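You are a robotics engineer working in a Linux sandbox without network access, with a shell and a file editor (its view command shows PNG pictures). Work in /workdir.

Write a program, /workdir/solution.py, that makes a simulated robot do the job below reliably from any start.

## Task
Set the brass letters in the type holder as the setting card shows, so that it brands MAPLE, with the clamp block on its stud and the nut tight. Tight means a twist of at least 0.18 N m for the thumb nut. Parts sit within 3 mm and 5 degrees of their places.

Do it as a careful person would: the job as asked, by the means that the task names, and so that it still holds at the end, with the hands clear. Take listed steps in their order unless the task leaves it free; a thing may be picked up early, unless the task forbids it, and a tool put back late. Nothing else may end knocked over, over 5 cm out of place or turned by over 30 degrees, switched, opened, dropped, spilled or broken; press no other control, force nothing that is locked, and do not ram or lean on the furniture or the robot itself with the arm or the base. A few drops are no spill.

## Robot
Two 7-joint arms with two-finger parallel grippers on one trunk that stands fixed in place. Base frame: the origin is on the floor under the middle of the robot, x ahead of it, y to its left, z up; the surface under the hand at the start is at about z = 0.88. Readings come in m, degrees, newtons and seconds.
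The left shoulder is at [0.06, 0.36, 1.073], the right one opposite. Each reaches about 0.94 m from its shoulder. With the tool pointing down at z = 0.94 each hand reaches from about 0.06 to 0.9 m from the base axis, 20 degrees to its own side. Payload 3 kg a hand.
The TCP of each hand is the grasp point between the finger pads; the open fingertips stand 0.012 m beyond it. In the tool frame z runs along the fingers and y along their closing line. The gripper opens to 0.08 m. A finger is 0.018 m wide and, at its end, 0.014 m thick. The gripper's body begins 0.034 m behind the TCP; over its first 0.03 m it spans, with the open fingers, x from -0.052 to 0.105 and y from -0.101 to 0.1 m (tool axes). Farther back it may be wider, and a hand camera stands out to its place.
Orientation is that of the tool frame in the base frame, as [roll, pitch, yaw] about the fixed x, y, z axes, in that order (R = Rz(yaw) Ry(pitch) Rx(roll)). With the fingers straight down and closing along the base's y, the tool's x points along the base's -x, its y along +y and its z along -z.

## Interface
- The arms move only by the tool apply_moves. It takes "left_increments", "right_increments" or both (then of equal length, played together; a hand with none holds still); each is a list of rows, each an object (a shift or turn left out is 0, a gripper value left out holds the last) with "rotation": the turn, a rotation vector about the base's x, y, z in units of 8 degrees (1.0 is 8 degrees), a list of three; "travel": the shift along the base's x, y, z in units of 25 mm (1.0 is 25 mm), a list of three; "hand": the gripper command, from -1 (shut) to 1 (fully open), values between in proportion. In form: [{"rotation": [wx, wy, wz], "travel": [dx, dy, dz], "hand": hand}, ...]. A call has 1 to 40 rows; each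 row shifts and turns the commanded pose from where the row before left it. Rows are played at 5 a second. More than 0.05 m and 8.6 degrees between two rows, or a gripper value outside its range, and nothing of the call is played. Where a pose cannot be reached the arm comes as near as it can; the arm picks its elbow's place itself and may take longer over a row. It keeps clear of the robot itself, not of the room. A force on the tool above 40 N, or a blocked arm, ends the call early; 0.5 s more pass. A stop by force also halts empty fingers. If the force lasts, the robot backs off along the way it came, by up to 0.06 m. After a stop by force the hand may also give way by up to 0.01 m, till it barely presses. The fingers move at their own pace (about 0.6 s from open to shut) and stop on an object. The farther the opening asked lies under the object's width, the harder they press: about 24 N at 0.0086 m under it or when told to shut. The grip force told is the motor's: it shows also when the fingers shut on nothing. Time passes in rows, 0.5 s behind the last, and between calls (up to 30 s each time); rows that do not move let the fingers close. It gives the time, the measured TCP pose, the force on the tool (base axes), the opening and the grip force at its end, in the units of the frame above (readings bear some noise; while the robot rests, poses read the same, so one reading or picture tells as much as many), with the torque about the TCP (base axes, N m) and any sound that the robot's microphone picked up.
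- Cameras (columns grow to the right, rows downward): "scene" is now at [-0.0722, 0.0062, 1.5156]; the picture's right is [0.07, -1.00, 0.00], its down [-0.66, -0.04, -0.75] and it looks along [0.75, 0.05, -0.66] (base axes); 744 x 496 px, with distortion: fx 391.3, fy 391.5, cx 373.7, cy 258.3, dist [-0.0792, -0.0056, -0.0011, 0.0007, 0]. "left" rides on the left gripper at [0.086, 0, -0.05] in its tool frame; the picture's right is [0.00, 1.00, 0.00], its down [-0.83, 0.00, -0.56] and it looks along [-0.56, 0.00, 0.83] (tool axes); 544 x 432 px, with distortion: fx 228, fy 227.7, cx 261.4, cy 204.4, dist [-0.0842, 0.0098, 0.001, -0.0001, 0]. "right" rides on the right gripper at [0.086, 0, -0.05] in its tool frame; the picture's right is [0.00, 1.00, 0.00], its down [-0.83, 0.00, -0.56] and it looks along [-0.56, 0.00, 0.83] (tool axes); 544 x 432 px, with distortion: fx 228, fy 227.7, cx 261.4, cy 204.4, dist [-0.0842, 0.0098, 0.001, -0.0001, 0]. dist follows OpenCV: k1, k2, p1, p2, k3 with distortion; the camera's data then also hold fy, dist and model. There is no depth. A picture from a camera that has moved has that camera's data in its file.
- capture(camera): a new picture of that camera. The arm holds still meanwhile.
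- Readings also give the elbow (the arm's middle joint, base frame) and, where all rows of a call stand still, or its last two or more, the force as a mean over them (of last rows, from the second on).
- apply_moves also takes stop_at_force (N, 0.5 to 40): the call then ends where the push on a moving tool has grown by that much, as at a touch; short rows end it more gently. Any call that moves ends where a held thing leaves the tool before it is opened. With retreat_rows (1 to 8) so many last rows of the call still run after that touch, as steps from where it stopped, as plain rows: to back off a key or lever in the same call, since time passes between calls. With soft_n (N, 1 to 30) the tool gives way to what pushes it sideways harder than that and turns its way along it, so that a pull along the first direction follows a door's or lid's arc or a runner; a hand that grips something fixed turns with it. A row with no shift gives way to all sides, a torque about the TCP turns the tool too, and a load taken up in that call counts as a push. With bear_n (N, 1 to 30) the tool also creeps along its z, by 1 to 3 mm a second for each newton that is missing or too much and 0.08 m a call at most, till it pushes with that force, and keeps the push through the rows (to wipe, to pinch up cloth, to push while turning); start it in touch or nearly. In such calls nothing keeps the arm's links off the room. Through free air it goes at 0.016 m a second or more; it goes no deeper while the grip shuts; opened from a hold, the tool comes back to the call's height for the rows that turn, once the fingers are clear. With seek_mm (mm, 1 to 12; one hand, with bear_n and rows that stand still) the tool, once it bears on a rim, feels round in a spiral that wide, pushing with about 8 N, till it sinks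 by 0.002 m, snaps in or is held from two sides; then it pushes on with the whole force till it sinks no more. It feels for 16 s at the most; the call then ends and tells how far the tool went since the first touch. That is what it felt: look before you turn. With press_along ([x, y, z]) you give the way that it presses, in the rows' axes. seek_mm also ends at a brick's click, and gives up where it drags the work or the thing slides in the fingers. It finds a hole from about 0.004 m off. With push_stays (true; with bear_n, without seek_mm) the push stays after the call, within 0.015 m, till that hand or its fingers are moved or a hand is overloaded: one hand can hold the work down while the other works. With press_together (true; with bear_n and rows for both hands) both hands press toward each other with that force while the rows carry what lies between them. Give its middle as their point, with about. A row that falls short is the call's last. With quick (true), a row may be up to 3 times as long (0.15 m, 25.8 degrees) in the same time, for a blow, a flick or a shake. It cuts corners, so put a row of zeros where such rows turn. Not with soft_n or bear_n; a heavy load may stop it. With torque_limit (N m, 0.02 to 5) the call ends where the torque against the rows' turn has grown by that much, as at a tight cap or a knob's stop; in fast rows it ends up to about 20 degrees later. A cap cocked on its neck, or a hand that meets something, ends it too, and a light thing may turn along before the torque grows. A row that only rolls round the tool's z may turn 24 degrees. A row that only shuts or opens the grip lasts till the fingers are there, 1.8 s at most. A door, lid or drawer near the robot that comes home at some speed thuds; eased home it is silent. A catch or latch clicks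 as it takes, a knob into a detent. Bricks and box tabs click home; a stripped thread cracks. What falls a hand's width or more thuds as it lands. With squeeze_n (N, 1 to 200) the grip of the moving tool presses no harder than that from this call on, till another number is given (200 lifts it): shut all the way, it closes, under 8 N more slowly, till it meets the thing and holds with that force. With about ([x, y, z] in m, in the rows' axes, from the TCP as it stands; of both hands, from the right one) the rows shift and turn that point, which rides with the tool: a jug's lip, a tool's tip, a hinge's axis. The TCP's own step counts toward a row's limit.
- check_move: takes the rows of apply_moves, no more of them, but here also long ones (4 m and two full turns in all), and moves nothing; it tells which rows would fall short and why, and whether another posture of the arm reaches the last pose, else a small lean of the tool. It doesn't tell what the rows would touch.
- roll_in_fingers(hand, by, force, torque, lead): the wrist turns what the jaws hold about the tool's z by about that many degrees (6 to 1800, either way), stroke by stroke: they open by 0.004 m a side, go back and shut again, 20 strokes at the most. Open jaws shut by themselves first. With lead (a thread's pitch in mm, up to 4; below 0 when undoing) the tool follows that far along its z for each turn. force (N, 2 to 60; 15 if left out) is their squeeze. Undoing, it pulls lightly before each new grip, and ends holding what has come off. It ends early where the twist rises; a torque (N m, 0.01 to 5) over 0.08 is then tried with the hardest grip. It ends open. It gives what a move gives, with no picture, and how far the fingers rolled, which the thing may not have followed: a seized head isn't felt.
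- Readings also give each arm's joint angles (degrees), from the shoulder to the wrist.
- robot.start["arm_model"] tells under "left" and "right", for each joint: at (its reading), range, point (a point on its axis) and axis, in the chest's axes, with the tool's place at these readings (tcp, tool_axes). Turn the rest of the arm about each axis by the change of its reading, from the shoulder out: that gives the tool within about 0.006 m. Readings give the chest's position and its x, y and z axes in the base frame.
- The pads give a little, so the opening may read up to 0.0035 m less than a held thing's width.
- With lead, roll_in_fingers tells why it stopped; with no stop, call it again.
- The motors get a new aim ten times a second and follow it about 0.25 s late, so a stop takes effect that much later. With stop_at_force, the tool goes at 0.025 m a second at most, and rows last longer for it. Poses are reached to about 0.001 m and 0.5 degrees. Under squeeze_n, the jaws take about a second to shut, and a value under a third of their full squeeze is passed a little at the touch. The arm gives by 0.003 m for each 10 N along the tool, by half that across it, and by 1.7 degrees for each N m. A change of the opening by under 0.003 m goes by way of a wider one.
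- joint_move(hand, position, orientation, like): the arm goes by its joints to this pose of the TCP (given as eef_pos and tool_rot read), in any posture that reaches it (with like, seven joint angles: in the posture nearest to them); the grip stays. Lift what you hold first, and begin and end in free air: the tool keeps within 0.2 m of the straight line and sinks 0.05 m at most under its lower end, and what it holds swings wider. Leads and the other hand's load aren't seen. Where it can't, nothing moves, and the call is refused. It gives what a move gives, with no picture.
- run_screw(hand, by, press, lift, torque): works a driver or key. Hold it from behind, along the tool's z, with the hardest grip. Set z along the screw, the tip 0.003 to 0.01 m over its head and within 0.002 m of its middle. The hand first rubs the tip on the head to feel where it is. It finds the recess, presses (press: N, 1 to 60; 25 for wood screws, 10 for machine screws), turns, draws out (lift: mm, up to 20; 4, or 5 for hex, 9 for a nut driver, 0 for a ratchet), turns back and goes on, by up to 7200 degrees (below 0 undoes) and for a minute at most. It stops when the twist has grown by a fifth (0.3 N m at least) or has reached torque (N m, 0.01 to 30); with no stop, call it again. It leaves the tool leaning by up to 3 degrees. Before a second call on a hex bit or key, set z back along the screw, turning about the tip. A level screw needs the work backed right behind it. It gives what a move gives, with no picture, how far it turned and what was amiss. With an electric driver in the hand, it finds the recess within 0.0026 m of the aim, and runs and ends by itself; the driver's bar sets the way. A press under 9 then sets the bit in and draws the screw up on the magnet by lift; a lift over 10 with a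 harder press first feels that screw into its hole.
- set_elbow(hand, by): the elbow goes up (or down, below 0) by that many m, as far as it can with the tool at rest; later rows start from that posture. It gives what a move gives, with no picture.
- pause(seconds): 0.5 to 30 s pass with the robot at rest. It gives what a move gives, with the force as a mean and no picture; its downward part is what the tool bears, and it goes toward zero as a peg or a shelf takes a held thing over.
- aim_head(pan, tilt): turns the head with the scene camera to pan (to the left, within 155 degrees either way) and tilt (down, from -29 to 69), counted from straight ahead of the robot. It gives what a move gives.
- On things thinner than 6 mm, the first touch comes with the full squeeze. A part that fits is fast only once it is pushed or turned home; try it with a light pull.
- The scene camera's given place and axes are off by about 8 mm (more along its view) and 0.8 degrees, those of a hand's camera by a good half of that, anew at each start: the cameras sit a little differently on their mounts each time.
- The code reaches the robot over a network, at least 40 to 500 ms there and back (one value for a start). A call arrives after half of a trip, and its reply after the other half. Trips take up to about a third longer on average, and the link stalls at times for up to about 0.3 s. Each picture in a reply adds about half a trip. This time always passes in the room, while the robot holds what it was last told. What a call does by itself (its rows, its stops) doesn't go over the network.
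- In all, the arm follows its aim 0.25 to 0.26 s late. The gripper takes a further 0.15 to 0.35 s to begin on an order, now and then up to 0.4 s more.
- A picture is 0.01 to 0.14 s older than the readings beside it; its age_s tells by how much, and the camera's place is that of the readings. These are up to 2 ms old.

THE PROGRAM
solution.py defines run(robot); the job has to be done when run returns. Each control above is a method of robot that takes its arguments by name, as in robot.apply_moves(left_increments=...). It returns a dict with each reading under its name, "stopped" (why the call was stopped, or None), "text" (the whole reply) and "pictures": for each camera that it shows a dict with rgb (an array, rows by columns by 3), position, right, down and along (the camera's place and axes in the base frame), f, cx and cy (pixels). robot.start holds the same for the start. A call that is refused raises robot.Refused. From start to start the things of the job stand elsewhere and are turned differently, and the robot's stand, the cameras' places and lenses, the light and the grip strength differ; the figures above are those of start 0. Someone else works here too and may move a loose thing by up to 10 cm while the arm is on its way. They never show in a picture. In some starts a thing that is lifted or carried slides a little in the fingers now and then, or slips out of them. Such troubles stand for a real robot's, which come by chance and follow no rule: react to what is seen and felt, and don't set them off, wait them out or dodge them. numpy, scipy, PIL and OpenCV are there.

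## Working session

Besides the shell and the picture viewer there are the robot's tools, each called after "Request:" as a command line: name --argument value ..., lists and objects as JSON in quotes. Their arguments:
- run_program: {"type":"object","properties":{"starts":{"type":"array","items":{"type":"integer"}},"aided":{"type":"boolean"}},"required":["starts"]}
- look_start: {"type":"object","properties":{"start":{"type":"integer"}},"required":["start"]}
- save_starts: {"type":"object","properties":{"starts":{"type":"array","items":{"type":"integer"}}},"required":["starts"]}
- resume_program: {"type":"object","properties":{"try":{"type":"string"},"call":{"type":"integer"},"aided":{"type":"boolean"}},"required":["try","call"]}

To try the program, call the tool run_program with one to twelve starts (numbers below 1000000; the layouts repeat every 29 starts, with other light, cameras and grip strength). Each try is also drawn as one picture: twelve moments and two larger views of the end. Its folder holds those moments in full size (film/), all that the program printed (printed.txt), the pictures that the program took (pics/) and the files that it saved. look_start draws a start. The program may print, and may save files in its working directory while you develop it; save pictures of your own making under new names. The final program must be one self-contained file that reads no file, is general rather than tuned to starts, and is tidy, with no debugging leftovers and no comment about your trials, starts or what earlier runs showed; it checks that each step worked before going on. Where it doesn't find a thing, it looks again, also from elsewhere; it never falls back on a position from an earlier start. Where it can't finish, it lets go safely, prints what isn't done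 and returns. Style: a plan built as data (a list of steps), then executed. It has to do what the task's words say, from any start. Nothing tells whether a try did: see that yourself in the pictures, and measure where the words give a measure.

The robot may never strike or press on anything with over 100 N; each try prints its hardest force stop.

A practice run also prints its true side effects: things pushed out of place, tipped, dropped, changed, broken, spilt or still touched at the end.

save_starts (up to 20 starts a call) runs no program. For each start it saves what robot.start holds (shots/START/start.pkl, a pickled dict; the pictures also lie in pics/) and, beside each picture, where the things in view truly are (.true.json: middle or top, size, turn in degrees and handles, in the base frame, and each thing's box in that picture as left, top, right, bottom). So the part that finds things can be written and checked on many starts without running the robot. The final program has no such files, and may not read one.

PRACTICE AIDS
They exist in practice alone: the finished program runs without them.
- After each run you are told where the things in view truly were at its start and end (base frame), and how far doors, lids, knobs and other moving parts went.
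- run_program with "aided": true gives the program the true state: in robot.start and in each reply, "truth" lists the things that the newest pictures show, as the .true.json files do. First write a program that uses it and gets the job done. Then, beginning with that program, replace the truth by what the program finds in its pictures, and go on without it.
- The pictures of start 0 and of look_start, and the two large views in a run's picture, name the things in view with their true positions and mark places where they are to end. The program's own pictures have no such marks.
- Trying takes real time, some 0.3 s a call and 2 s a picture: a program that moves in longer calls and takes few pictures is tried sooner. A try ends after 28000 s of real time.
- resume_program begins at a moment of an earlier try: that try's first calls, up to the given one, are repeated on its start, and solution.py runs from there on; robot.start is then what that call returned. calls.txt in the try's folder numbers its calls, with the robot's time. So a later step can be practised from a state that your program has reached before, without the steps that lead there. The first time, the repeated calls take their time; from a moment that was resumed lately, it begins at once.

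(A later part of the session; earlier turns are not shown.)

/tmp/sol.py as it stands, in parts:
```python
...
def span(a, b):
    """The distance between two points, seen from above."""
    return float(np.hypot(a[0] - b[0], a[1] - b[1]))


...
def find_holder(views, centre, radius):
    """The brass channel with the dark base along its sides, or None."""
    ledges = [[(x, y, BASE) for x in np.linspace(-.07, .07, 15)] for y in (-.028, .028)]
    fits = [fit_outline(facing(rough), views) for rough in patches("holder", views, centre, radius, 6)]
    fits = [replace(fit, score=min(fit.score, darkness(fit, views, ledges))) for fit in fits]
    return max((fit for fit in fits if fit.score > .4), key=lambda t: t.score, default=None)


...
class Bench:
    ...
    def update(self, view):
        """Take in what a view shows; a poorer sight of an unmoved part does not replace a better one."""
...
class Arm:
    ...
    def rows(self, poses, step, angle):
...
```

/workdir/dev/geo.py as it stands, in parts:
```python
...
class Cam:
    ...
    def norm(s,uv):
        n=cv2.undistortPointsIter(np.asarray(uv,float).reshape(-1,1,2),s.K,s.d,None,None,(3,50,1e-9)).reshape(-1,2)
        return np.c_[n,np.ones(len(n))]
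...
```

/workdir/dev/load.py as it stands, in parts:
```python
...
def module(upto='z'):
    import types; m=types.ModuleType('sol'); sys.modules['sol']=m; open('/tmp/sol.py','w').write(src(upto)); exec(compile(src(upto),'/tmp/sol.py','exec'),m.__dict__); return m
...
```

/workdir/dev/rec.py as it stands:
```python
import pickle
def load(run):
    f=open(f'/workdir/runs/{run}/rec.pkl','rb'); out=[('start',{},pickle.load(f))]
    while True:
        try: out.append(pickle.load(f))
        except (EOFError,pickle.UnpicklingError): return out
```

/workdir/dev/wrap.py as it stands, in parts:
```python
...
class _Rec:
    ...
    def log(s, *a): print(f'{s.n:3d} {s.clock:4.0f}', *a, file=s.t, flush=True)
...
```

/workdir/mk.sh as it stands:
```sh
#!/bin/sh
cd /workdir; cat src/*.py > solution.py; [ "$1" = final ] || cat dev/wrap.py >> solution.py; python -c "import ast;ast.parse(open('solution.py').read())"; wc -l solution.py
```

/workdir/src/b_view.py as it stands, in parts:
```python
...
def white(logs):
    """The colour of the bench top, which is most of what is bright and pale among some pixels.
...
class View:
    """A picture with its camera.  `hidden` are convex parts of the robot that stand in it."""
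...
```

Request:
save_starts --starts '[319,320,321,322,323,324,325,326,327,328,329,330,331,332,333,334,335,336,337,338]'

```text
shots/319: start.pkl, pics/000_scene.true.json, pics/000_right.true.json, pics/000_left.true.json
shots/320: start.pkl, pics/000_scene.true.json, pics/000_right.true.json, pics/000_left.true.json
shots/321: start.pkl, pics/000_scene.true.json, pics/000_right.true.json, pics/000_left.true.json
shots/322: start.pkl, pics/000_scene.true.json, pics/000_right.true.json, pics/000_left.true.json
shots/323: start.pkl, pics/000_scene.true.json, pics/000_right.true.json, pics/000_left.true.json
shots/324: start.pkl, pics/000_scene.true.json, pics/000_right.true.json, pics/000_left.true.json
shots/325: start.pkl, pics/000_scene.true.json, pics/000_right.true.json, pics/000_left.true.json
shots/326: start.pkl, pics/000_scene.true.json, pics/000_right.true.json, pics/000_left.true.json
shots/327: start.pkl, pics/000_scene.true.json, pics/000_right.true.json, pics/000_left.true.json
shots/328: start.pkl, pics/000_scene.true.json, pics/000_right.true.json, pics/000_left.true.json
shots/329: start.pkl, pics/000_scene.true.json, pics/000_right.true.json, pics/000_left.true.json
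shots/330: start.pkl, pics/000_scene.true.json, pics/000_right.true.json, pics/000_left.true.json
shots/331: start.pkl, pics/000_scene.true.json, pics/000_right.true.json, pics/000_left.true.json
shots/332: start.pkl, pics/000_scene.true.json, pics/000_right.true.json, pics/000_left.true.json
shots/333: start.pkl, pics/000_scene.true.json, pics/000_right.true.json, pics/000_left.true.json
shots/334: start.pkl, pics/000_scene.true.json, pics/000_right.true.json, pics/000_left.true.json
shots/335: start.pkl, pics/000_scene.true.json, pics/000_right.true.json, pics/000_left.true.json
shots/336: start.pkl, pics/000_scene.true.json, pics/000_right.true.json, pics/000_left.true.json
shots/337: start.pkl, pics/000_scene.true.json, pics/000_right.true.json, pics/000_left.true.json
shots/338: start.pkl, pics/000_scene.true.json, pics/000_right.true.json, pics/000_left.true.json
```

Request:
save_starts --starts '[348,349,350,351,352,353,354,355,356,357,358,359,360,361,362,363,364,365,366,367]'

```text
shots/348: start.pkl, pics/000_scene.true.json, pics/000_right.true.json, pics/000_left.true.json
shots/349: start.pkl, pics/000_scene.true.json, pics/000_right.true.json, pics/000_left.true.json
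shots/350: start.pkl, pics/000_scene.true.json, pics/000_right.true.json, pics/000_left.true.json
shots/351: start.pkl, pics/000_scene.true.json, pics/000_right.true.json, pics/000_left.true.json
shots/352: start.pkl, pics/000_scene.true.json, pics/000_right.true.json, pics/000_left.true.json
shots/353: start.pkl, pics/000_scene.true.json, pics/000_right.true.json, pics/000_left.true.json
shots/354: start.pkl, pics/000_scene.true.json, pics/000_right.true.json, pics/000_left.true.json
shots/355: start.pkl, pics/000_scene.true.json, pics/000_right.true.json, pics/000_left.true.json
shots/356: start.pkl, pics/000_scene.true.json, pics/000_right.true.json, pics/000_left.true.json
shots/357: start.pkl, pics/000_scene.true.json, pics/000_right.true.json, pics/000_left.true.json
shots/358: start.pkl, pics/000_scene.true.json, pics/000_right.true.json, pics/000_left.true.json
shots/359: start.pkl, pics/000_scene.true.json, pics/000_right.true.json, pics/000_left.true.json
shots/360: start.pkl, pics/000_scene.true.json, pics/000_right.true.json, pics/000_left.true.json
shots/361: start.pkl, pics/000_scene.true.json, pics/000_right.true.json, pics/000_left.true.json
shots/362: start.pkl, pics/000_scene.true.json, pics/000_right.true.json, pics/000_left.true.json
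shots/363: start.pkl, pics/000_scene.true.json, pics/000_right.true.json, pics/000_left.true.json
shots/364: start.pkl, pics/000_scene.true.json, pics/000_right.true.json, pics/000_left.true.json
shots/365: start.pkl, pics/000_scene.true.json, pics/000_right.true.json, pics/000_left.true.json
shots/366: start.pkl, pics/000_scene.true.json, pics/000_right.true.json, pics/000_left.true.json
shots/367: start.pkl, pics/000_scene.true.json, pics/000_right.true.json, pics/000_left.true.json
```

```bash
cd /workdir; cat > /tmp/t35.py <<'E'
import sys,glob,os,pickle,json; sys.path.insert(0,'dev')
import load, numpy as np, cv2
S=load.module(); rows=[]; heads=[]
for s in [*range(290,310),*range(319,339),*range(348,368),62,]:
    if not os.path.exists(f'shots/{s}/start.pkl'): continue
    st=pickle.load(open(f'shots/{s}/start.pkl','rb')); T={t['name']:t for f in glob.glob(f'shots/{s}/pics/*.true.json') for t in json.load(open(f))['things']}
    b=T.get('type holder') or next(t for f in glob.glob(f'shots/{s%29}/pics/*.true.json') for t in json.load(open(f))['things'] if t['name']=='type holder')
    v=S.View(st['pictures']['scene']); H=S.find_holder([v],np.array([.55,0,0]),.75)
    heads.append((H.score if H else 0,s,round(S.span(H.foot,b['centre'])*1000) if H else -1))
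    for cam in ('scene','left','right'):
        rgb=st['pictures'][cam]['rgb']; logs=np.log(cv2.GaussianBlur(np.float32(rgb),(0,0),.6)+8); w=S.white(logs[:int(.6*len(logs)):3,::3].reshape(-1,3))
        g=np.float32(rgb[...,1]); noise=np.median(abs(g-cv2.medianBlur(rgb[...,1],3))[::2,::2].astype(float)+0)+np.mean(abs(g-cv2.medianBlur(rgb[...,1],3)))
        sharp=np.percentile(abs(cv2.Laplacian(cv2.GaussianBlur(g,(0,0),.7),cv2.CV_32F)),99.5)/np.exp(w[1])
        rows.append((s,cam,w[1]-w[2],w[2]-w[0],np.exp(w[1])-8,noise,sharp,(rgb.max(2)>252).mean()))
print('head lowest',[(round(a,2),s,d) for a,s,d in sorted(heads)[:6]],'worst dist',sorted(heads,key=lambda h:-h[2])[:3])
Hn=[r for r in rows if r[1]!='scene']
for k,n in zip(range(2,8),('yellow','cold','level','noise','sharp','clip')):
    o=sorted(Hn,key=lambda r:r[k]); print(n,[(r[0],r[1][0],round(float(r[k]),2)) for r in o[:3]+[o[len(o)//2]]+o[-3:]])
E
python /tmp/t35.py
```

```text
head lowest [(0.52, 293, 17), (0.56, 302, 3), (0.58, 290, 13), (0.59, 297, 11), (0.59, 354, 9), (0.59, 329, 10)] worst dist [(0.7035655975341797, 308, 29), (0.7360811021592882, 300, 28), (0.7494682312011719, 333, 28)]
yellow [(327, 'r', -0.05), (349, 'r', -0.03), (337, 'r', -0.03), (292, 'r', 0.09), (296, 'r', 0.17), (296, 'l', 0.17), (326, 'l', 0.2)]
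cold [(326, 'l', -0.31), (319, 'r', -0.29), (296, 'l', -0.29), (301, 'l', -0.15), (323, 'r', 0.04), (337, 'r', 0.06), (327, 'r', 0.07)]
level [(291, 'r', 117.09), (301, 'r', 139.59), (353, 'l', 143.12), (323, 'r', 182.44), (357, 'r', 230.39), (305, 'l', 234.7), (322, 'l', 246.2)]
noise [(354, 'r', 0.63), (326, 'r', 0.63), (319, 'l', 0.66), (362, 'r', 1.13), (364, 'r', 3.0), (359, 'l', 3.09), (332, 'l', 3.36)]
sharp [(319, 'l', 0.12), (334, 'r', 0.12), (331, 'l', 0.13), (331, 'r', 0.22), (301, 'r', 0.35), (336, 'r', 0.35), (327, 'r', 0.38)]
clip [(290, 'l', 0.0), (291, 'l', 0.0), (291, 'r', 0.0), (329, 'r', 0.0), (322, 'r', 0.18), (305, 'l', 0.2), (322, 'l', 0.23)]
```

```bash
cd /workdir; sed -i 's/^_DROPS, _SEED = .*/_DROPS, _SEED = 0, 5/' dev/wrap.py; ./mk.sh
```

```text
2076 solution.py
```

Request:
run_program --starts '[62,322,305,291,332,319,326,327]' --aided true

```text
start 62: the program ran to its end; ended at 1746 s after 885 calls; force stops 0; side effects: none; picture: runs/032_start62/film.png
truly, at the start (base frame, m): letter e type middle [0.825, -0.031, 0.891], turned -93.0 degrees; letter l type middle [0.811, 0.209, 0.893], turned 95.0 degrees; letter p type middle [0.82, 0.13, 0.893], turned 62.0 degrees; letter a type middle [0.613, -0.108, 0.893], turned 129.0 degrees; letter m type middle [0.711, -0.044, 0.891], turned 178.0 degrees; clamp block middle [0.673, -0.164, 0.886], turned 178.0 degrees; thumb nut middle [0.717, 0.018, 0.887], turned 1.0 degrees; vice jaw middle [0.59, -0.3, 0.95], slid to 0.0 (shut 0.0, open 0.08); vice screw bar middle [0.515, -0.3, 0.926], turned to 0.0 degrees (shut 0.0, open 200.0); setting card middle [0.674, 0.245, 0.922], turned -88.0 degrees; letter s type middle [0.77, -0.063, 0.901], turned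 -88.0 degrees; type holder middle [0.655, 0.02, 0.903], turned -90.0 degrees; pasteboard care card middle [0.855, -0.3, 0.88], turned -86.0 degrees; type board middle [0.77, -0.015, 0.884], turned -90.0 degrees; bench scale tare button middle [0.884, -0.155, 0.899], slid to -0.0 (shut 0.0, open 0.002); letter h type middle [0.77, 0.081, 0.901], turned -92.0 degrees
truly, at the end (base frame, m): letter e type middle [0.655, 0.083, 0.915], turned -90.0 degrees; letter l type middle [0.655, 0.068, 0.915], turned -90.0 degrees; letter p type middle [0.655, 0.052, 0.915], turned -90.0 degrees; letter a type middle [0.655, 0.033, 0.915], turned -90.0 degrees; letter m type middle [0.655, 0.012, 0.915], turned -90.0 degrees; clamp block middle [0.655, -0.025, 0.908], turned -90.0 degrees; thumb nut middle [0.655, -0.035, 0.921], turned 22.0 degrees; vice screw bar middle [0.515, -0.3, 0.926], turned to 0.0 degrees (shut 0.0, open 200.0)
truly, parts that move: vice jaw slides from 0 (shut) to 80 (open) mm: 0 at the start, 0 to 0 on the way, 0 at the end; vice screw bar turns from 0 (shut) to 200 (open) degrees: 0 at the start, 0 to 0 on the way, 0 at the end; bench scale tare button slides from 0 (shut) to 2 (open) mm: -0 at the start, -0 to -0 on the way, -0 at the end; wax drawer slides from 0 (shut) to 330 (open) mm: 0 at the start, 0 to 0 on the way, 0 at the end; ink pad lid turns from 0 (shut) to 180 (open) degrees: 180 at the start, 180 to 180 on the way, 180 at the end; dial turns from 0 (shut) to 355 (open) degrees: 0 at the start, 0 to 0 on the way, 0 at the end; abrasives drawer slides from 0 (shut) to 330 (open) mm: 0 at the start, 0 to 0 on the way, 0 at the end
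Hitch: the E is not where it was.
Hitch: the E has left the fingers.
Hitch: the block has left the fingers.
held 560 A [-0.1 -0.2  2.7] tilt 2
Done.
nut yaw 27 193 !122 !122 !116 !115 !113 !112
last seen E[1,0,0] L[0,0,0] P[0,0,0] A[0,0,0] M[0,0,0] clamp[0,0,0] nut[1,0,0]
calls 885 clock 1746 cpu 170

start 322: the program ran to its end; ended at 1013 s after 549 calls; force stops 0; side effects: none; picture: runs/032_start322/film.png
truly, at the start (base frame, m): letter e type middle [0.67, 0.007, 0.893], turned 141.0 degrees; letter l type middle [0.768, -0.172, 0.893], turned 47.0 degrees; letter p type middle [0.601, 0.172, 0.893], turned -137.0 degrees; letter a type middle [0.736, 0.028, 0.901], turned -115.0 degrees; letter m type middle [0.669, 0.136, 0.893], turned 57.0 degrees; clamp block middle [0.558, -0.156, 0.886], turned 96.0 degrees; thumb nut middle [0.642, -0.097, 0.887], turned -1.0 degrees; vice jaw middle [0.54, -0.3, 0.95], slid to 0.0 (shut 0.0, open 0.08); setting card middle [0.698, 0.245, 0.922], turned -92.0 degrees; vice screw bar middle [0.465, -0.3, 0.926], turned to 0.0 degrees (shut 0.0, open 200.0); type holder middle [0.605, 0.02, 0.903], turned -90.0 degrees; letter h type middle [0.72, 0.081, 0.901], turned -92.0 degrees; letter s type middle [0.72, -0.063, 0.901], turned -88.0 degrees; type board middle [0.72, -0.015, 0.884], turned -90.0 degrees; bare ash butter board middle [0.865, 0.245, 0.886], turned 0.0 degrees; bench scale tare button middle [0.834, -0.155, 0.899], slid to -0.0 (shut 0.0, open 0.002)
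truly, at the end (base frame, m): letter e type middle [0.605, 0.084, 0.915], turned -91.0 degrees; letter l type middle [0.605, 0.069, 0.915], turned -91.0 degrees; letter p type middle [0.605, 0.053, 0.915], turned -91.0 degrees; letter a type middle [0.604, 0.034, 0.915], turned -91.0 degrees; letter m type middle [0.604, 0.013, 0.915], turned -91.0 degrees; clamp block middle [0.603, -0.024, 0.908], turned -91.0 degrees; thumb nut middle [0.603, -0.033, 0.921], turned -16.0 degrees; vice screw bar middle [0.465, -0.3, 0.926], turned to 0.0 degrees (shut 0.0, open 200.0); vice jaw middle [0.54, -0.3, 0.95], slid to 0.0 (shut 0.0, open 0.08)
truly, parts that move: vice jaw slides from 0 (shut) to 80 (open) mm: 0 at the start, 0 to 0 on the way, 0 at the end; vice screw bar turns from 0 (shut) to 200 (open) degrees: 0 at the start, 0 to 0 on the way, 0 at the end; bench scale tare button slides from 0 (shut) to 2 (open) mm: -0 at the start, -0 to -0 on the way, -0 at the end; wax drawer slides from 0 (shut) to 330 (open) mm: 0 at the start, 0 to 0 on the way, 0 at the end; abrasives drawer slides from 0 (shut) to 330 (open) mm: 0 at the start, 0 to 0 on the way, 0 at the end; dial turns from 0 (shut) to 355 (open) degrees: 0 at the start, 0 to 0 on the way, 0 at the end
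Hitch: the A has left the fingers.
Hitch: the nut is not where it was.
Done.
nut yaw 27 155 !84 !78 77 76 76 75
last seen E[1,0,0] L[1,0,0] P[1,0,0] A[2,0,0] M[1,0,0] clamp[1,0,0] nut[1,0,0]
calls 549 clock 1013 cpu 95

start 305: the program ran to its end; ended at 1126 s after 624 calls; force stops 0; side effects: none; picture: runs/032_start305/film.png
truly, at the start (base frame, m): letter e type middle [0.619, 0.165, 0.893], turned 96.0 degrees; letter l type middle [0.618, 0.116, 0.893], turned -97.0 degrees; letter p type middle [0.528, -0.177, 0.893], turned -39.0 degrees; letter a type middle [0.523, -0.093, 0.89], turned 9.0 degrees; letter m type middle [0.517, -0.057, 0.893], turned 78.0 degrees; clamp block middle [0.477, -0.172, 0.886], turned -119.0 degrees; thumb nut middle [0.412, -0.13, 0.887], turned 115.0 degrees; vice jaw middle [0.39, -0.3, 0.95], slid to 0.0 (shut 0.0, open 0.08); vice screw bar middle [0.315, -0.3, 0.926], turned to 0.0 degrees (shut 0.0, open 200.0); setting card middle [0.516, 0.261, 0.922], turned -97.0 degrees; pasteboard care card middle [0.655, -0.3, 0.88], turned -86.0 degrees; letter h type middle [0.57, 0.081, 0.901], turned -92.0 degrees; bare ash butter board middle [0.715, 0.245, 0.886], turned 0.0 degrees; bench scale tare button middle [0.684, -0.155, 0.899], slid to -0.0 (shut 0.0, open 0.002); letter s type middle [0.57, -0.063, 0.901], turned -88.0 degrees; rubber stamp middle [0.78, -0.25, 0.919], turned -90.0 degrees
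truly, at the end (base frame, m): letter e type middle [0.455, 0.085, 0.915], turned -90.0 degrees; letter l type middle [0.455, 0.069, 0.915], turned -90.0 degrees; letter p type middle [0.455, 0.053, 0.915], turned -90.0 degrees; letter a type middle [0.456, 0.035, 0.915], turned -90.0 degrees; letter m type middle [0.456, 0.013, 0.915], turned -90.0 degrees; clamp block middle [0.456, -0.022, 0.908], turned -90.0 degrees; thumb nut middle [0.456, -0.032, 0.921], turned 138.0 degrees; vice jaw middle [0.39, -0.3, 0.95], slid to 0.0 (shut 0.0, open 0.08); vice screw bar middle [0.315, -0.3, 0.926], turned to 0.0 degrees (shut 0.0, open 200.0)
truly, parts that move: vice jaw slides from 0 (shut) to 80 (open) mm: 0 at the start, 0 to 0 on the way, 0 at the end; vice screw bar turns from 0 (shut) to 200 (open) degrees: 0 at the start, 0 to 0 on the way, 0 at the end; bench scale tare button slides from 0 (shut) to 2 (open) mm: -0 at the start, -0 to -0 on the way, -0 at the end; wax drawer slides from 0 (shut) to 330 (open) mm: 0 at the start, 0 to 0 on the way, 0 at the end; abrasives drawer slides from 0 (shut) to 330 (open) mm: 0 at the start, 0 to 0 on the way, 0 at the end
Hitch: the L is not where it was.
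Done.
nut yaw 27 -58 !239 !236 !230 !230 !228 !228
last seen E[2,-1,0] L[2,-1,0] P[2,-1,0] A[1,0,0] M[2,0,0] clamp[0,0,0] nut[1,0,0]
calls 624 clock 1126 cpu 94

start 291: the program ran to its end; ended at 821 s after 439 calls; force stops 0; side effects: none; picture: runs/032_start291/film.png
truly, at the start (base frame, m): letter e type middle [0.646, -0.201, 0.893], turned 91.0 degrees; letter l type middle [0.597, -0.236, 0.893], turned 90.0 degrees; letter p type middle [0.701, -0.063, 0.901], turned -130.0 degrees; letter a type middle [0.656, -0.277, 0.893], turned -26.0 degrees; letter m type middle [0.672, -0.115, 0.893], turned -45.0 degrees; clamp block middle [0.539, -0.082, 0.886], turned 76.0 degrees; thumb nut middle [0.54, -0.18, 0.887], turned -84.0 degrees; vice jaw middle [0.54, -0.4, 0.95], slid to 0.0 (shut 0.0, open 0.08); vice screw bar middle [0.465, -0.4, 0.926], turned to 0.0 degrees (shut 0.0, open 200.0); setting card middle [0.698, 0.168, 0.922], turned -70.0 degrees; type holder middle [0.605, -0.08, 0.903], turned -90.0 degrees; letter h type middle [0.72, -0.019, 0.901], turned -92.0 degrees; pasteboard care card middle [0.805, -0.4, 0.88], turned -86.0 degrees; letter s type middle [0.72, -0.163, 0.901], turned -88.0 degrees
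truly, at the end (base frame, m): letter e type middle [0.605, -0.016, 0.915], turned -91.0 degrees; letter l type middle [0.605, -0.031, 0.915], turned -91.0 degrees; letter p type middle [0.605, -0.047, 0.915], turned -91.0 degrees; letter a type middle [0.604, -0.066, 0.915], turned -91.0 degrees; letter m type middle [0.604, -0.087, 0.915], turned -91.0 degrees; clamp block middle [0.603, -0.124, 0.908], turned -91.0 degrees; thumb nut middle [0.603, -0.134, 0.921], turned -155.0 degrees; vice screw bar middle [0.465, -0.4, 0.926], turned to 0.0 degrees (shut 0.0, open 200.0); vice jaw middle [0.54, -0.4, 0.95], slid to 0.0 (shut 0.0, open 0.08)
truly, parts that move: vice jaw slides from 0 (shut) to 80 (open) mm: 0 at the start, 0 to 0 on the way, 0 at the end; vice screw bar turns from 0 (shut) to 200 (open) degrees: 0 at the start, 0 to 0 on the way, 0 at the end; bench scale tare button slides from 0 (shut) to 2 (open) mm: -0 at the start, -0 to -0 on the way, -0 at the end; wax drawer slides from 0 (shut) to 330 (open) mm: 0 at the start, 0 to 0 on the way, 0 at the end; abrasives drawer slides from 0 (shut) to 330 (open) mm: 0 at the start, 0 to 0 on the way, 0 at the end
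Done.
nut yaw 27 16 !-54 !-56 !-62 !-63 !-64 !-64
last seen E[0,0,0] L[0,0,0] P[0,0,0] A[1,0,0] M[0,0,0] clamp[0,0,0] nut[1,0,0]
calls 439 clock 820 cpu 52

start 332: the program ran to its end; ended at 1097 s after 563 calls; force stops 0; side effects: none; picture: runs/032_start332/film.png
truly, at the start (base frame, m): letter e type middle [0.718, -0.01, 0.901], turned -62.0 degrees; letter l type middle [0.702, -0.078, 0.901], turned -179.0 degrees; letter p type middle [0.656, -0.152, 0.893], turned -173.0 degrees; letter a type middle [0.683, -0.227, 0.893], turned -89.0 degrees; letter m type middle [0.67, -0.009, 0.893], turned -89.0 degrees; clamp block middle [0.554, -0.203, 0.886], turned 91.0 degrees; thumb nut middle [0.599, -0.156, 0.887], turned -79.0 degrees; vice jaw middle [0.539, -0.35, 0.95], slid to 0.0 (shut 0.0, open 0.08); vice screw bar middle [0.465, -0.35, 0.926], turned to 0.0 degrees (shut 0.0, open 200.0); setting card middle [0.628, 0.208, 0.922], turned -81.0 degrees; letter h type middle [0.72, 0.031, 0.901], turned -92.0 degrees; letter s type middle [0.72, -0.113, 0.901], turned -88.0 degrees; type holder middle [0.605, -0.03, 0.903], turned -90.0 degrees; pasteboard care card middle [0.805, -0.35, 0.88], turned -86.0 degrees; bare ash butter board middle [0.865, 0.195, 0.886], turned 0.0 degrees; type board middle [0.72, -0.065, 0.884], turned -90.0 degrees
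truly, at the end (base frame, m): letter e type middle [0.603, 0.034, 0.915], turned -90.0 degrees; letter l type middle [0.603, 0.019, 0.915], turned -90.0 degrees; letter p type middle [0.603, 0.003, 0.915], turned -90.0 degrees; letter a type middle [0.603, -0.016, 0.915], turned -90.0 degrees; letter m type middle [0.603, -0.037, 0.915], turned -90.0 degrees; clamp block middle [0.603, -0.074, 0.908], turned -90.0 degrees; thumb nut middle [0.603, -0.084, 0.921], turned -93.0 degrees; vice screw bar middle [0.465, -0.35, 0.926], turned to 0.0 degrees (shut 0.0, open 200.0); vice jaw middle [0.539, -0.35, 0.95], slid to 0.0 (shut 0.0, open 0.08)
truly, parts that move: vice jaw slides from 0 (shut) to 80 (open) mm: 0 at the start, 0 to 0 on the way, 0 at the end; vice screw bar turns from 0 (shut) to 200 (open) degrees: 0 at the start, 0 to 0 on the way, 0 at the end; bench scale tare button slides from 0 (shut) to 2 (open) mm: -0 at the start, -0 to -0 on the way, -0 at the end; wax drawer slides from 0 (shut) to 330 (open) mm: 0 at the start, 0 to 0 on the way, 0 at the end; abrasives drawer slides from 0 (shut) to 330 (open) mm: 0 at the start, 0 to 0 on the way, 0 at the end
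Hitch: the clamp has left the fingers.
Hitch: the clamp is not where it was.
Hitch: the clamp is not where it was.
Done.
nut yaw 27 94 !8 !1 !-2 !-3 !-3 !-3
last seen E[1,0,0] L[0,0,0] P[0,0,0] A[0,0,0] M[0,0,0] clamp[0,0,0] nut[1,0,0]
calls 563 clock 1097 cpu 91

start 319: the program ran to its end; ended at 978 s after 528 calls; force stops 0; side effects: none; picture: runs/032_start319/film.png
truly, at the start (base frame, m): letter e type middle [0.761, 0.023, 0.893], turned -90.0 degrees; letter l type middle [0.759, -0.18, 0.893], turned 84.0 degrees; letter p type middle [0.634, 0.138, 0.893], turned -88.0 degrees; letter a type middle [0.537, 0.038, 0.893], turned -76.0 degrees; letter m type middle [0.765, 0.183, 0.893], turned -175.0 degrees; clamp block middle [0.583, -0.17, 0.886], turned -134.0 degrees; thumb nut middle [0.57, -0.104, 0.887], turned 133.0 degrees; vice jaw middle [0.54, -0.3, 0.95], slid to 0.0 (shut 0.0, open 0.08); setting card middle [0.666, 0.266, 0.922], turned -79.0 degrees; letter s type middle [0.72, -0.063, 0.901], turned -88.0 degrees; type holder middle [0.605, 0.02, 0.903], turned -90.0 degrees; type board middle [0.72, -0.015, 0.884], turned -90.0 degrees; vice screw bar middle [0.465, -0.3, 0.926], turned to 0.0 degrees (shut 0.0, open 200.0); bench scale tare button middle [0.834, -0.155, 0.899], slid to -0.0 (shut 0.0, open 0.002); letter h type middle [0.72, 0.081, 0.901], turned -92.0 degrees; pasteboard care card middle [0.805, -0.3, 0.88], turned -86.0 degrees
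truly, at the end (base frame, m): letter e type middle [0.606, 0.085, 0.915], turned -90.0 degrees; letter l type middle [0.606, 0.07, 0.915], turned -90.0 degrees; letter p type middle [0.606, 0.054, 0.915], turned -90.0 degrees; letter a type middle [0.606, 0.035, 0.915], turned -90.0 degrees; letter m type middle [0.606, 0.014, 0.915], turned -90.0 degrees; clamp block middle [0.607, -0.023, 0.908], turned -90.0 degrees; thumb nut middle [0.607, -0.032, 0.921], turned 143.0 degrees; vice screw bar middle [0.465, -0.3, 0.926], turned to 0.0 degrees (shut 0.0, open 200.0); vice jaw middle [0.54, -0.3, 0.95], slid to 0.0 (shut 0.0, open 0.08)
truly, parts that move: vice jaw slides from 0 (shut) to 80 (open) mm: 0 at the start, 0 to 0 on the way, 0 at the end; vice screw bar turns from 0 (shut) to 200 (open) degrees: 0 at the start, 0 to 0 on the way, 0 at the end; bench scale tare button slides from 0 (shut) to 2 (open) mm: -0 at the start, -0 to -0 on the way, -0 at the end; wax drawer slides from 0 (shut) to 330 (open) mm: 0 at the start, 0 to 0 on the way, 0 at the end; abrasives drawer slides from 0 (shut) to 330 (open) mm: 0 at the start, 0 to 0 on the way, 0 at the end
held 54 E [ 0.  -0.4  3.4] tilt 5
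Hitch: the P has left the fingers.
Hitch: the M has left the fingers.
Hitch: the M has left the fingers.
Done.
nut yaw 27 -46 !244 !244 !233 !233 !233 !233
last seen E[2,-1,0] L[1,-1,0] P[1,-1,0] A[1,-1,0] M[1,-1,0] clamp[1,0,0] nut[1,0,0]
calls 528 clock 978 cpu 89

start 326: the program ran to its end; ended at 881 s after 474 calls; force stops 0; side effects: none; picture: runs/032_start326/film.png
truly, at the start (base frame, m): letter e type middle [0.459, -0.138, 0.893], turned -50.0 degrees; letter l type middle [0.67, 0.125, 0.893], turned -150.0 degrees; letter p type middle [0.501, 0.159, 0.893], turned -57.0 degrees; letter a type middle [0.571, 0.012, 0.893], turned 3.0 degrees; letter m type middle [0.668, -0.063, 0.893], turned -36.0 degrees; clamp block middle [0.552, -0.169, 0.886], turned -125.0 degrees; thumb nut middle [0.505, -0.101, 0.887], turned 81.0 degrees; setting card middle [0.572, 0.277, 0.922], turned -78.0 degrees; vice jaw middle [0.44, -0.3, 0.95], slid to 0.0 (shut 0.0, open 0.08); letter h type middle [0.62, 0.081, 0.901], turned -92.0 degrees; vice screw bar middle [0.365, -0.3, 0.926], turned to 0.0 degrees (shut 0.0, open 200.0); bare ash butter board middle [0.765, 0.245, 0.886], turned 0.0 degrees; letter s type middle [0.62, -0.063, 0.901], turned -88.0 degrees; bench scale tare button middle [0.734, -0.155, 0.899], slid to -0.0 (shut 0.0, open 0.002); pasteboard care card middle [0.705, -0.3, 0.88], turned -86.0 degrees; type holder middle [0.505, 0.02, 0.903], turned -90.0 degrees
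truly, at the end (base frame, m): letter e type middle [0.505, 0.085, 0.915], turned -90.0 degrees; letter l type middle [0.506, 0.07, 0.915], turned -90.0 degrees; letter p type middle [0.506, 0.054, 0.915], turned -90.0 degrees; letter a type middle [0.506, 0.035, 0.915], turned -90.0 degrees; letter m type middle [0.506, 0.014, 0.915], turned -90.0 degrees; clamp block middle [0.507, -0.023, 0.908], turned -89.0 degrees; thumb nut middle [0.507, -0.033, 0.921], turned 87.0 degrees; vice screw bar middle [0.365, -0.3, 0.926], turned to 0.0 degrees (shut 0.0, open 200.0); vice jaw middle [0.44, -0.3, 0.95], slid to 0.0 (shut 0.0, open 0.08)
truly, parts that move: vice jaw slides from 0 (shut) to 80 (open) mm: 0 at the start, 0 to 0 on the way, 0 at the end; vice screw bar turns from 0 (shut) to 200 (open) degrees: 0 at the start, 0 to 0 on the way, 0 at the end; bench scale tare button slides from 0 (shut) to 2 (open) mm: -0 at the start, -0 to -0 on the way, -0 at the end; wax drawer slides from 0 (shut) to 330 (open) mm: 0 at the start, 0 to 0 on the way, 0 at the end; abrasives drawer slides from 0 (shut) to 330 (open) mm: 0 at the start, 0 to 0 on the way, 0 at the end
Done.
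nut yaw 27 255 !184 !182 !177 !177 !177 !177
last seen E[1,-1,0] L[0,0,0] P[0,0,0] A[0,0,0] M[0,0,0] clamp[0,1,0] nut[1,1,0]
calls 474 clock 881 cpu 63

start 327: the program ran to its end; ended at 1097 s after 503 calls; force stops 0; side effects: none; picture: runs/032_start327/film.png
truly, at the start (base frame, m): letter e type middle [0.765, 0.129, 0.901], turned -109.0 degrees; letter l type middle [0.814, -0.115, 0.893], turned -118.0 degrees; letter p type middle [0.725, 0.069, 0.893], turned -102.0 degrees; letter a type middle [0.787, -0.022, 0.901], turned -157.0 degrees; letter m type middle [0.719, -0.012, 0.893], turned -110.0 degrees; clamp block middle [0.705, -0.111, 0.886], turned -156.0 degrees; thumb nut middle [0.628, -0.129, 0.887], turned -6.0 degrees; vice jaw middle [0.59, -0.3, 0.95], slid to 0.0 (shut 0.0, open 0.08); setting card middle [0.663, 0.236, 0.922], turned -93.0 degrees; vice screw bar middle [0.515, -0.3, 0.926], turned to 0.0 degrees (shut 0.0, open 200.0); letter h type middle [0.776, 0.072, 0.901], turned -93.0 degrees; type holder middle [0.655, 0.02, 0.903], turned -90.0 degrees; letter s type middle [0.773, -0.072, 0.901], turned -89.0 degrees; bare ash butter board middle [0.915, 0.245, 0.886], turned 0.0 degrees; type board middle [0.774, -0.024, 0.884], turned -91.0 degrees; pasteboard care card middle [0.855, -0.3, 0.88], turned -86.0 degrees
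truly, at the end (base frame, m): letter e type middle [0.655, 0.085, 0.915], turned -91.0 degrees; letter l type middle [0.655, 0.069, 0.915], turned -91.0 degrees; letter p type middle [0.655, 0.053, 0.915], turned -91.0 degrees; letter a type middle [0.655, 0.035, 0.915], turned -91.0 degrees; letter m type middle [0.654, 0.013, 0.915], turned -91.0 degrees; clamp block middle [0.654, -0.024, 0.908], turned -91.0 degrees; thumb nut middle [0.653, -0.033, 0.921], turned -14.0 degrees; vice screw bar middle [0.515, -0.3, 0.926], turned to 0.0 degrees (shut 0.0, open 200.0)
truly, parts that move: vice jaw slides from 0 (shut) to 80 (open) mm: 0 at the start, 0 to 0 on the way, 0 at the end; vice screw bar turns from 0 (shut) to 200 (open) degrees: 0 at the start, 0 to 0 on the way, 0 at the end; bench scale tare button slides from 0 (shut) to 2 (open) mm: -0 at the start, -0 to -0 on the way, -0 at the end; wax drawer slides from 0 (shut) to 330 (open) mm: 0 at the start, 0 to 0 on the way, 0 at the end; abrasives drawer slides from 0 (shut) to 330 (open) mm: 0 at the start, 0 to 0 on the way, 0 at the end; dial turns from 0 (shut) to 355 (open) degrees: 0 at the start, 0 to 0 on the way, 0 at the end
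Hitch: the fingers did not get hold of the clamp.
Done.
nut yaw 27 154 !87 !85 !80 !78 !78 !77
last seen E[0,0,0] L[1,0,0] P[1,0,0] A[0,1,0] M[1,0,0] clamp[1,1,0] nut[1,0,0]
calls 503 clock 1097 cpu 74
```

```bash
cd /workdir; python - <<'E'
import sys,glob,os; sys.path.insert(0,'dev')
import rec, numpy as np
HOME=dict(e=-64.5,l=-49,p=-33,a=-14.5,m=7); A=[]
for d in sorted(glob.glob('runs/032_start*')+glob.glob('runs/02[78]_start*')):
    R=rec.load(os.path.basename(d)); T={}
    for n,k,r in R:
        if isinstance(r,dict): T.update({t['name']:t for t in r.get('truth') or []})
    h=T['type holder']; y=np.radians(h['yaw']); M=np.array([[np.cos(y),np.sin(y)],[-np.sin(y),np.cos(y)]])
    row=[M@(np.array(T[f'letter {c} type']['centre'][:2])-h['centre'][:2])*1000-[x,0] for c,x in HOME.items()]+[M@(np.array(T[n]['centre'][:2])-h['centre'][:2])*1000-[x,0] for n,x in (('clamp block',44),('thumb nut',53.5))]
    if np.abs(row).max()<10: A.append(row)
A=np.array(A); print(len(A),h['centre'])
print('mean',np.round(A.mean(0),1).tolist()); print('max dist',np.round(np.linalg.norm(A,axis=2).max(0),1)); print('E x',np.round(A[:,0,0],1))
E
```

```text
23 [0.655, 0.019, 0.903]
mean [[0.6, -0.3], [0.5, -0.3], [0.6, -0.1], [0.6, -0.1], [0.6, 0.1], [0.1, 0.1], [0.5, 0.1]]
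max dist [1.8 2.2 2.2 1.8 2.  1.3 1.1]
E x [0.5 0.5 0.5 0.5 0.5 0.5 0.5 0.5 0.5 0.5 0.5 0.5 0.5 0.5 0.5 0.5 1.5 1.5
 1.5 0.5 0.5 0.5 0.5]
```

View /workdir/runs/032_start305/film.png

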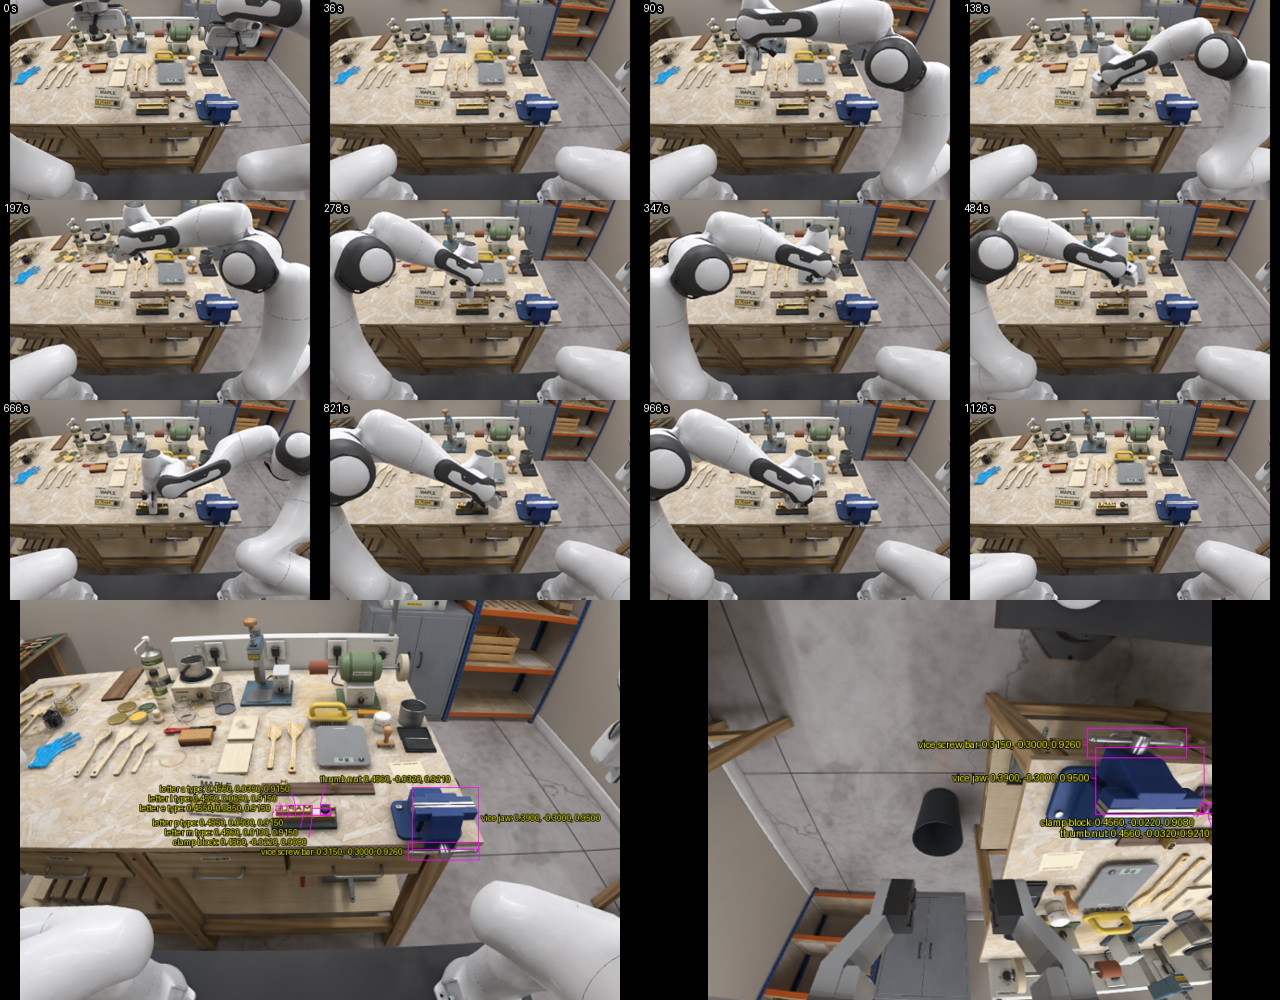

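```bash
cd /workdir; ./mk.sh final; cp solution.py /tmp/final_v1.py; grep -n -i "truth\|pickle\|open(\|debug\|start [0-9]\|trial\|TODO" solution.py; grep -n "print(" solution.py; awk 'length>118' solution.py | wc -l; tail -22 solution.py
```

```text
1964 solution.py
1950:        print(f"Hitch: {trouble}.")
1964:    print("Not done: " + "; ".join(step.aim for step in steps) + "." if steps else "Done.")
0


def attempt(robot, action, *arguments):
    """Whether an action went through; says what stood in its way if not."""
    try:
        action(*arguments)
    except (Mishap, robot.Refused, ValueError, cv2.error) as trouble:
        print(f"Hitch: {trouble}.")
        return False
    return True


def run(robot):
    job, tries = Job(robot), Counter()
    while steps := list(dropwhile(lambda step: step.done(job), PLAN)):
        tries[steps[0]] += 1
        if tries[steps[0]] > steps[0].tries or job.stuck():
            break
        if not attempt(robot, steps[0].do, job):
            any(attempt(robot, job.recover) for _ in range(3))
    any(attempt(robot, job.withdraw) for _ in range(3))
    print("Not done: " + "; ".join(step.aim for step in steps) + "." if steps else "Done.")
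```

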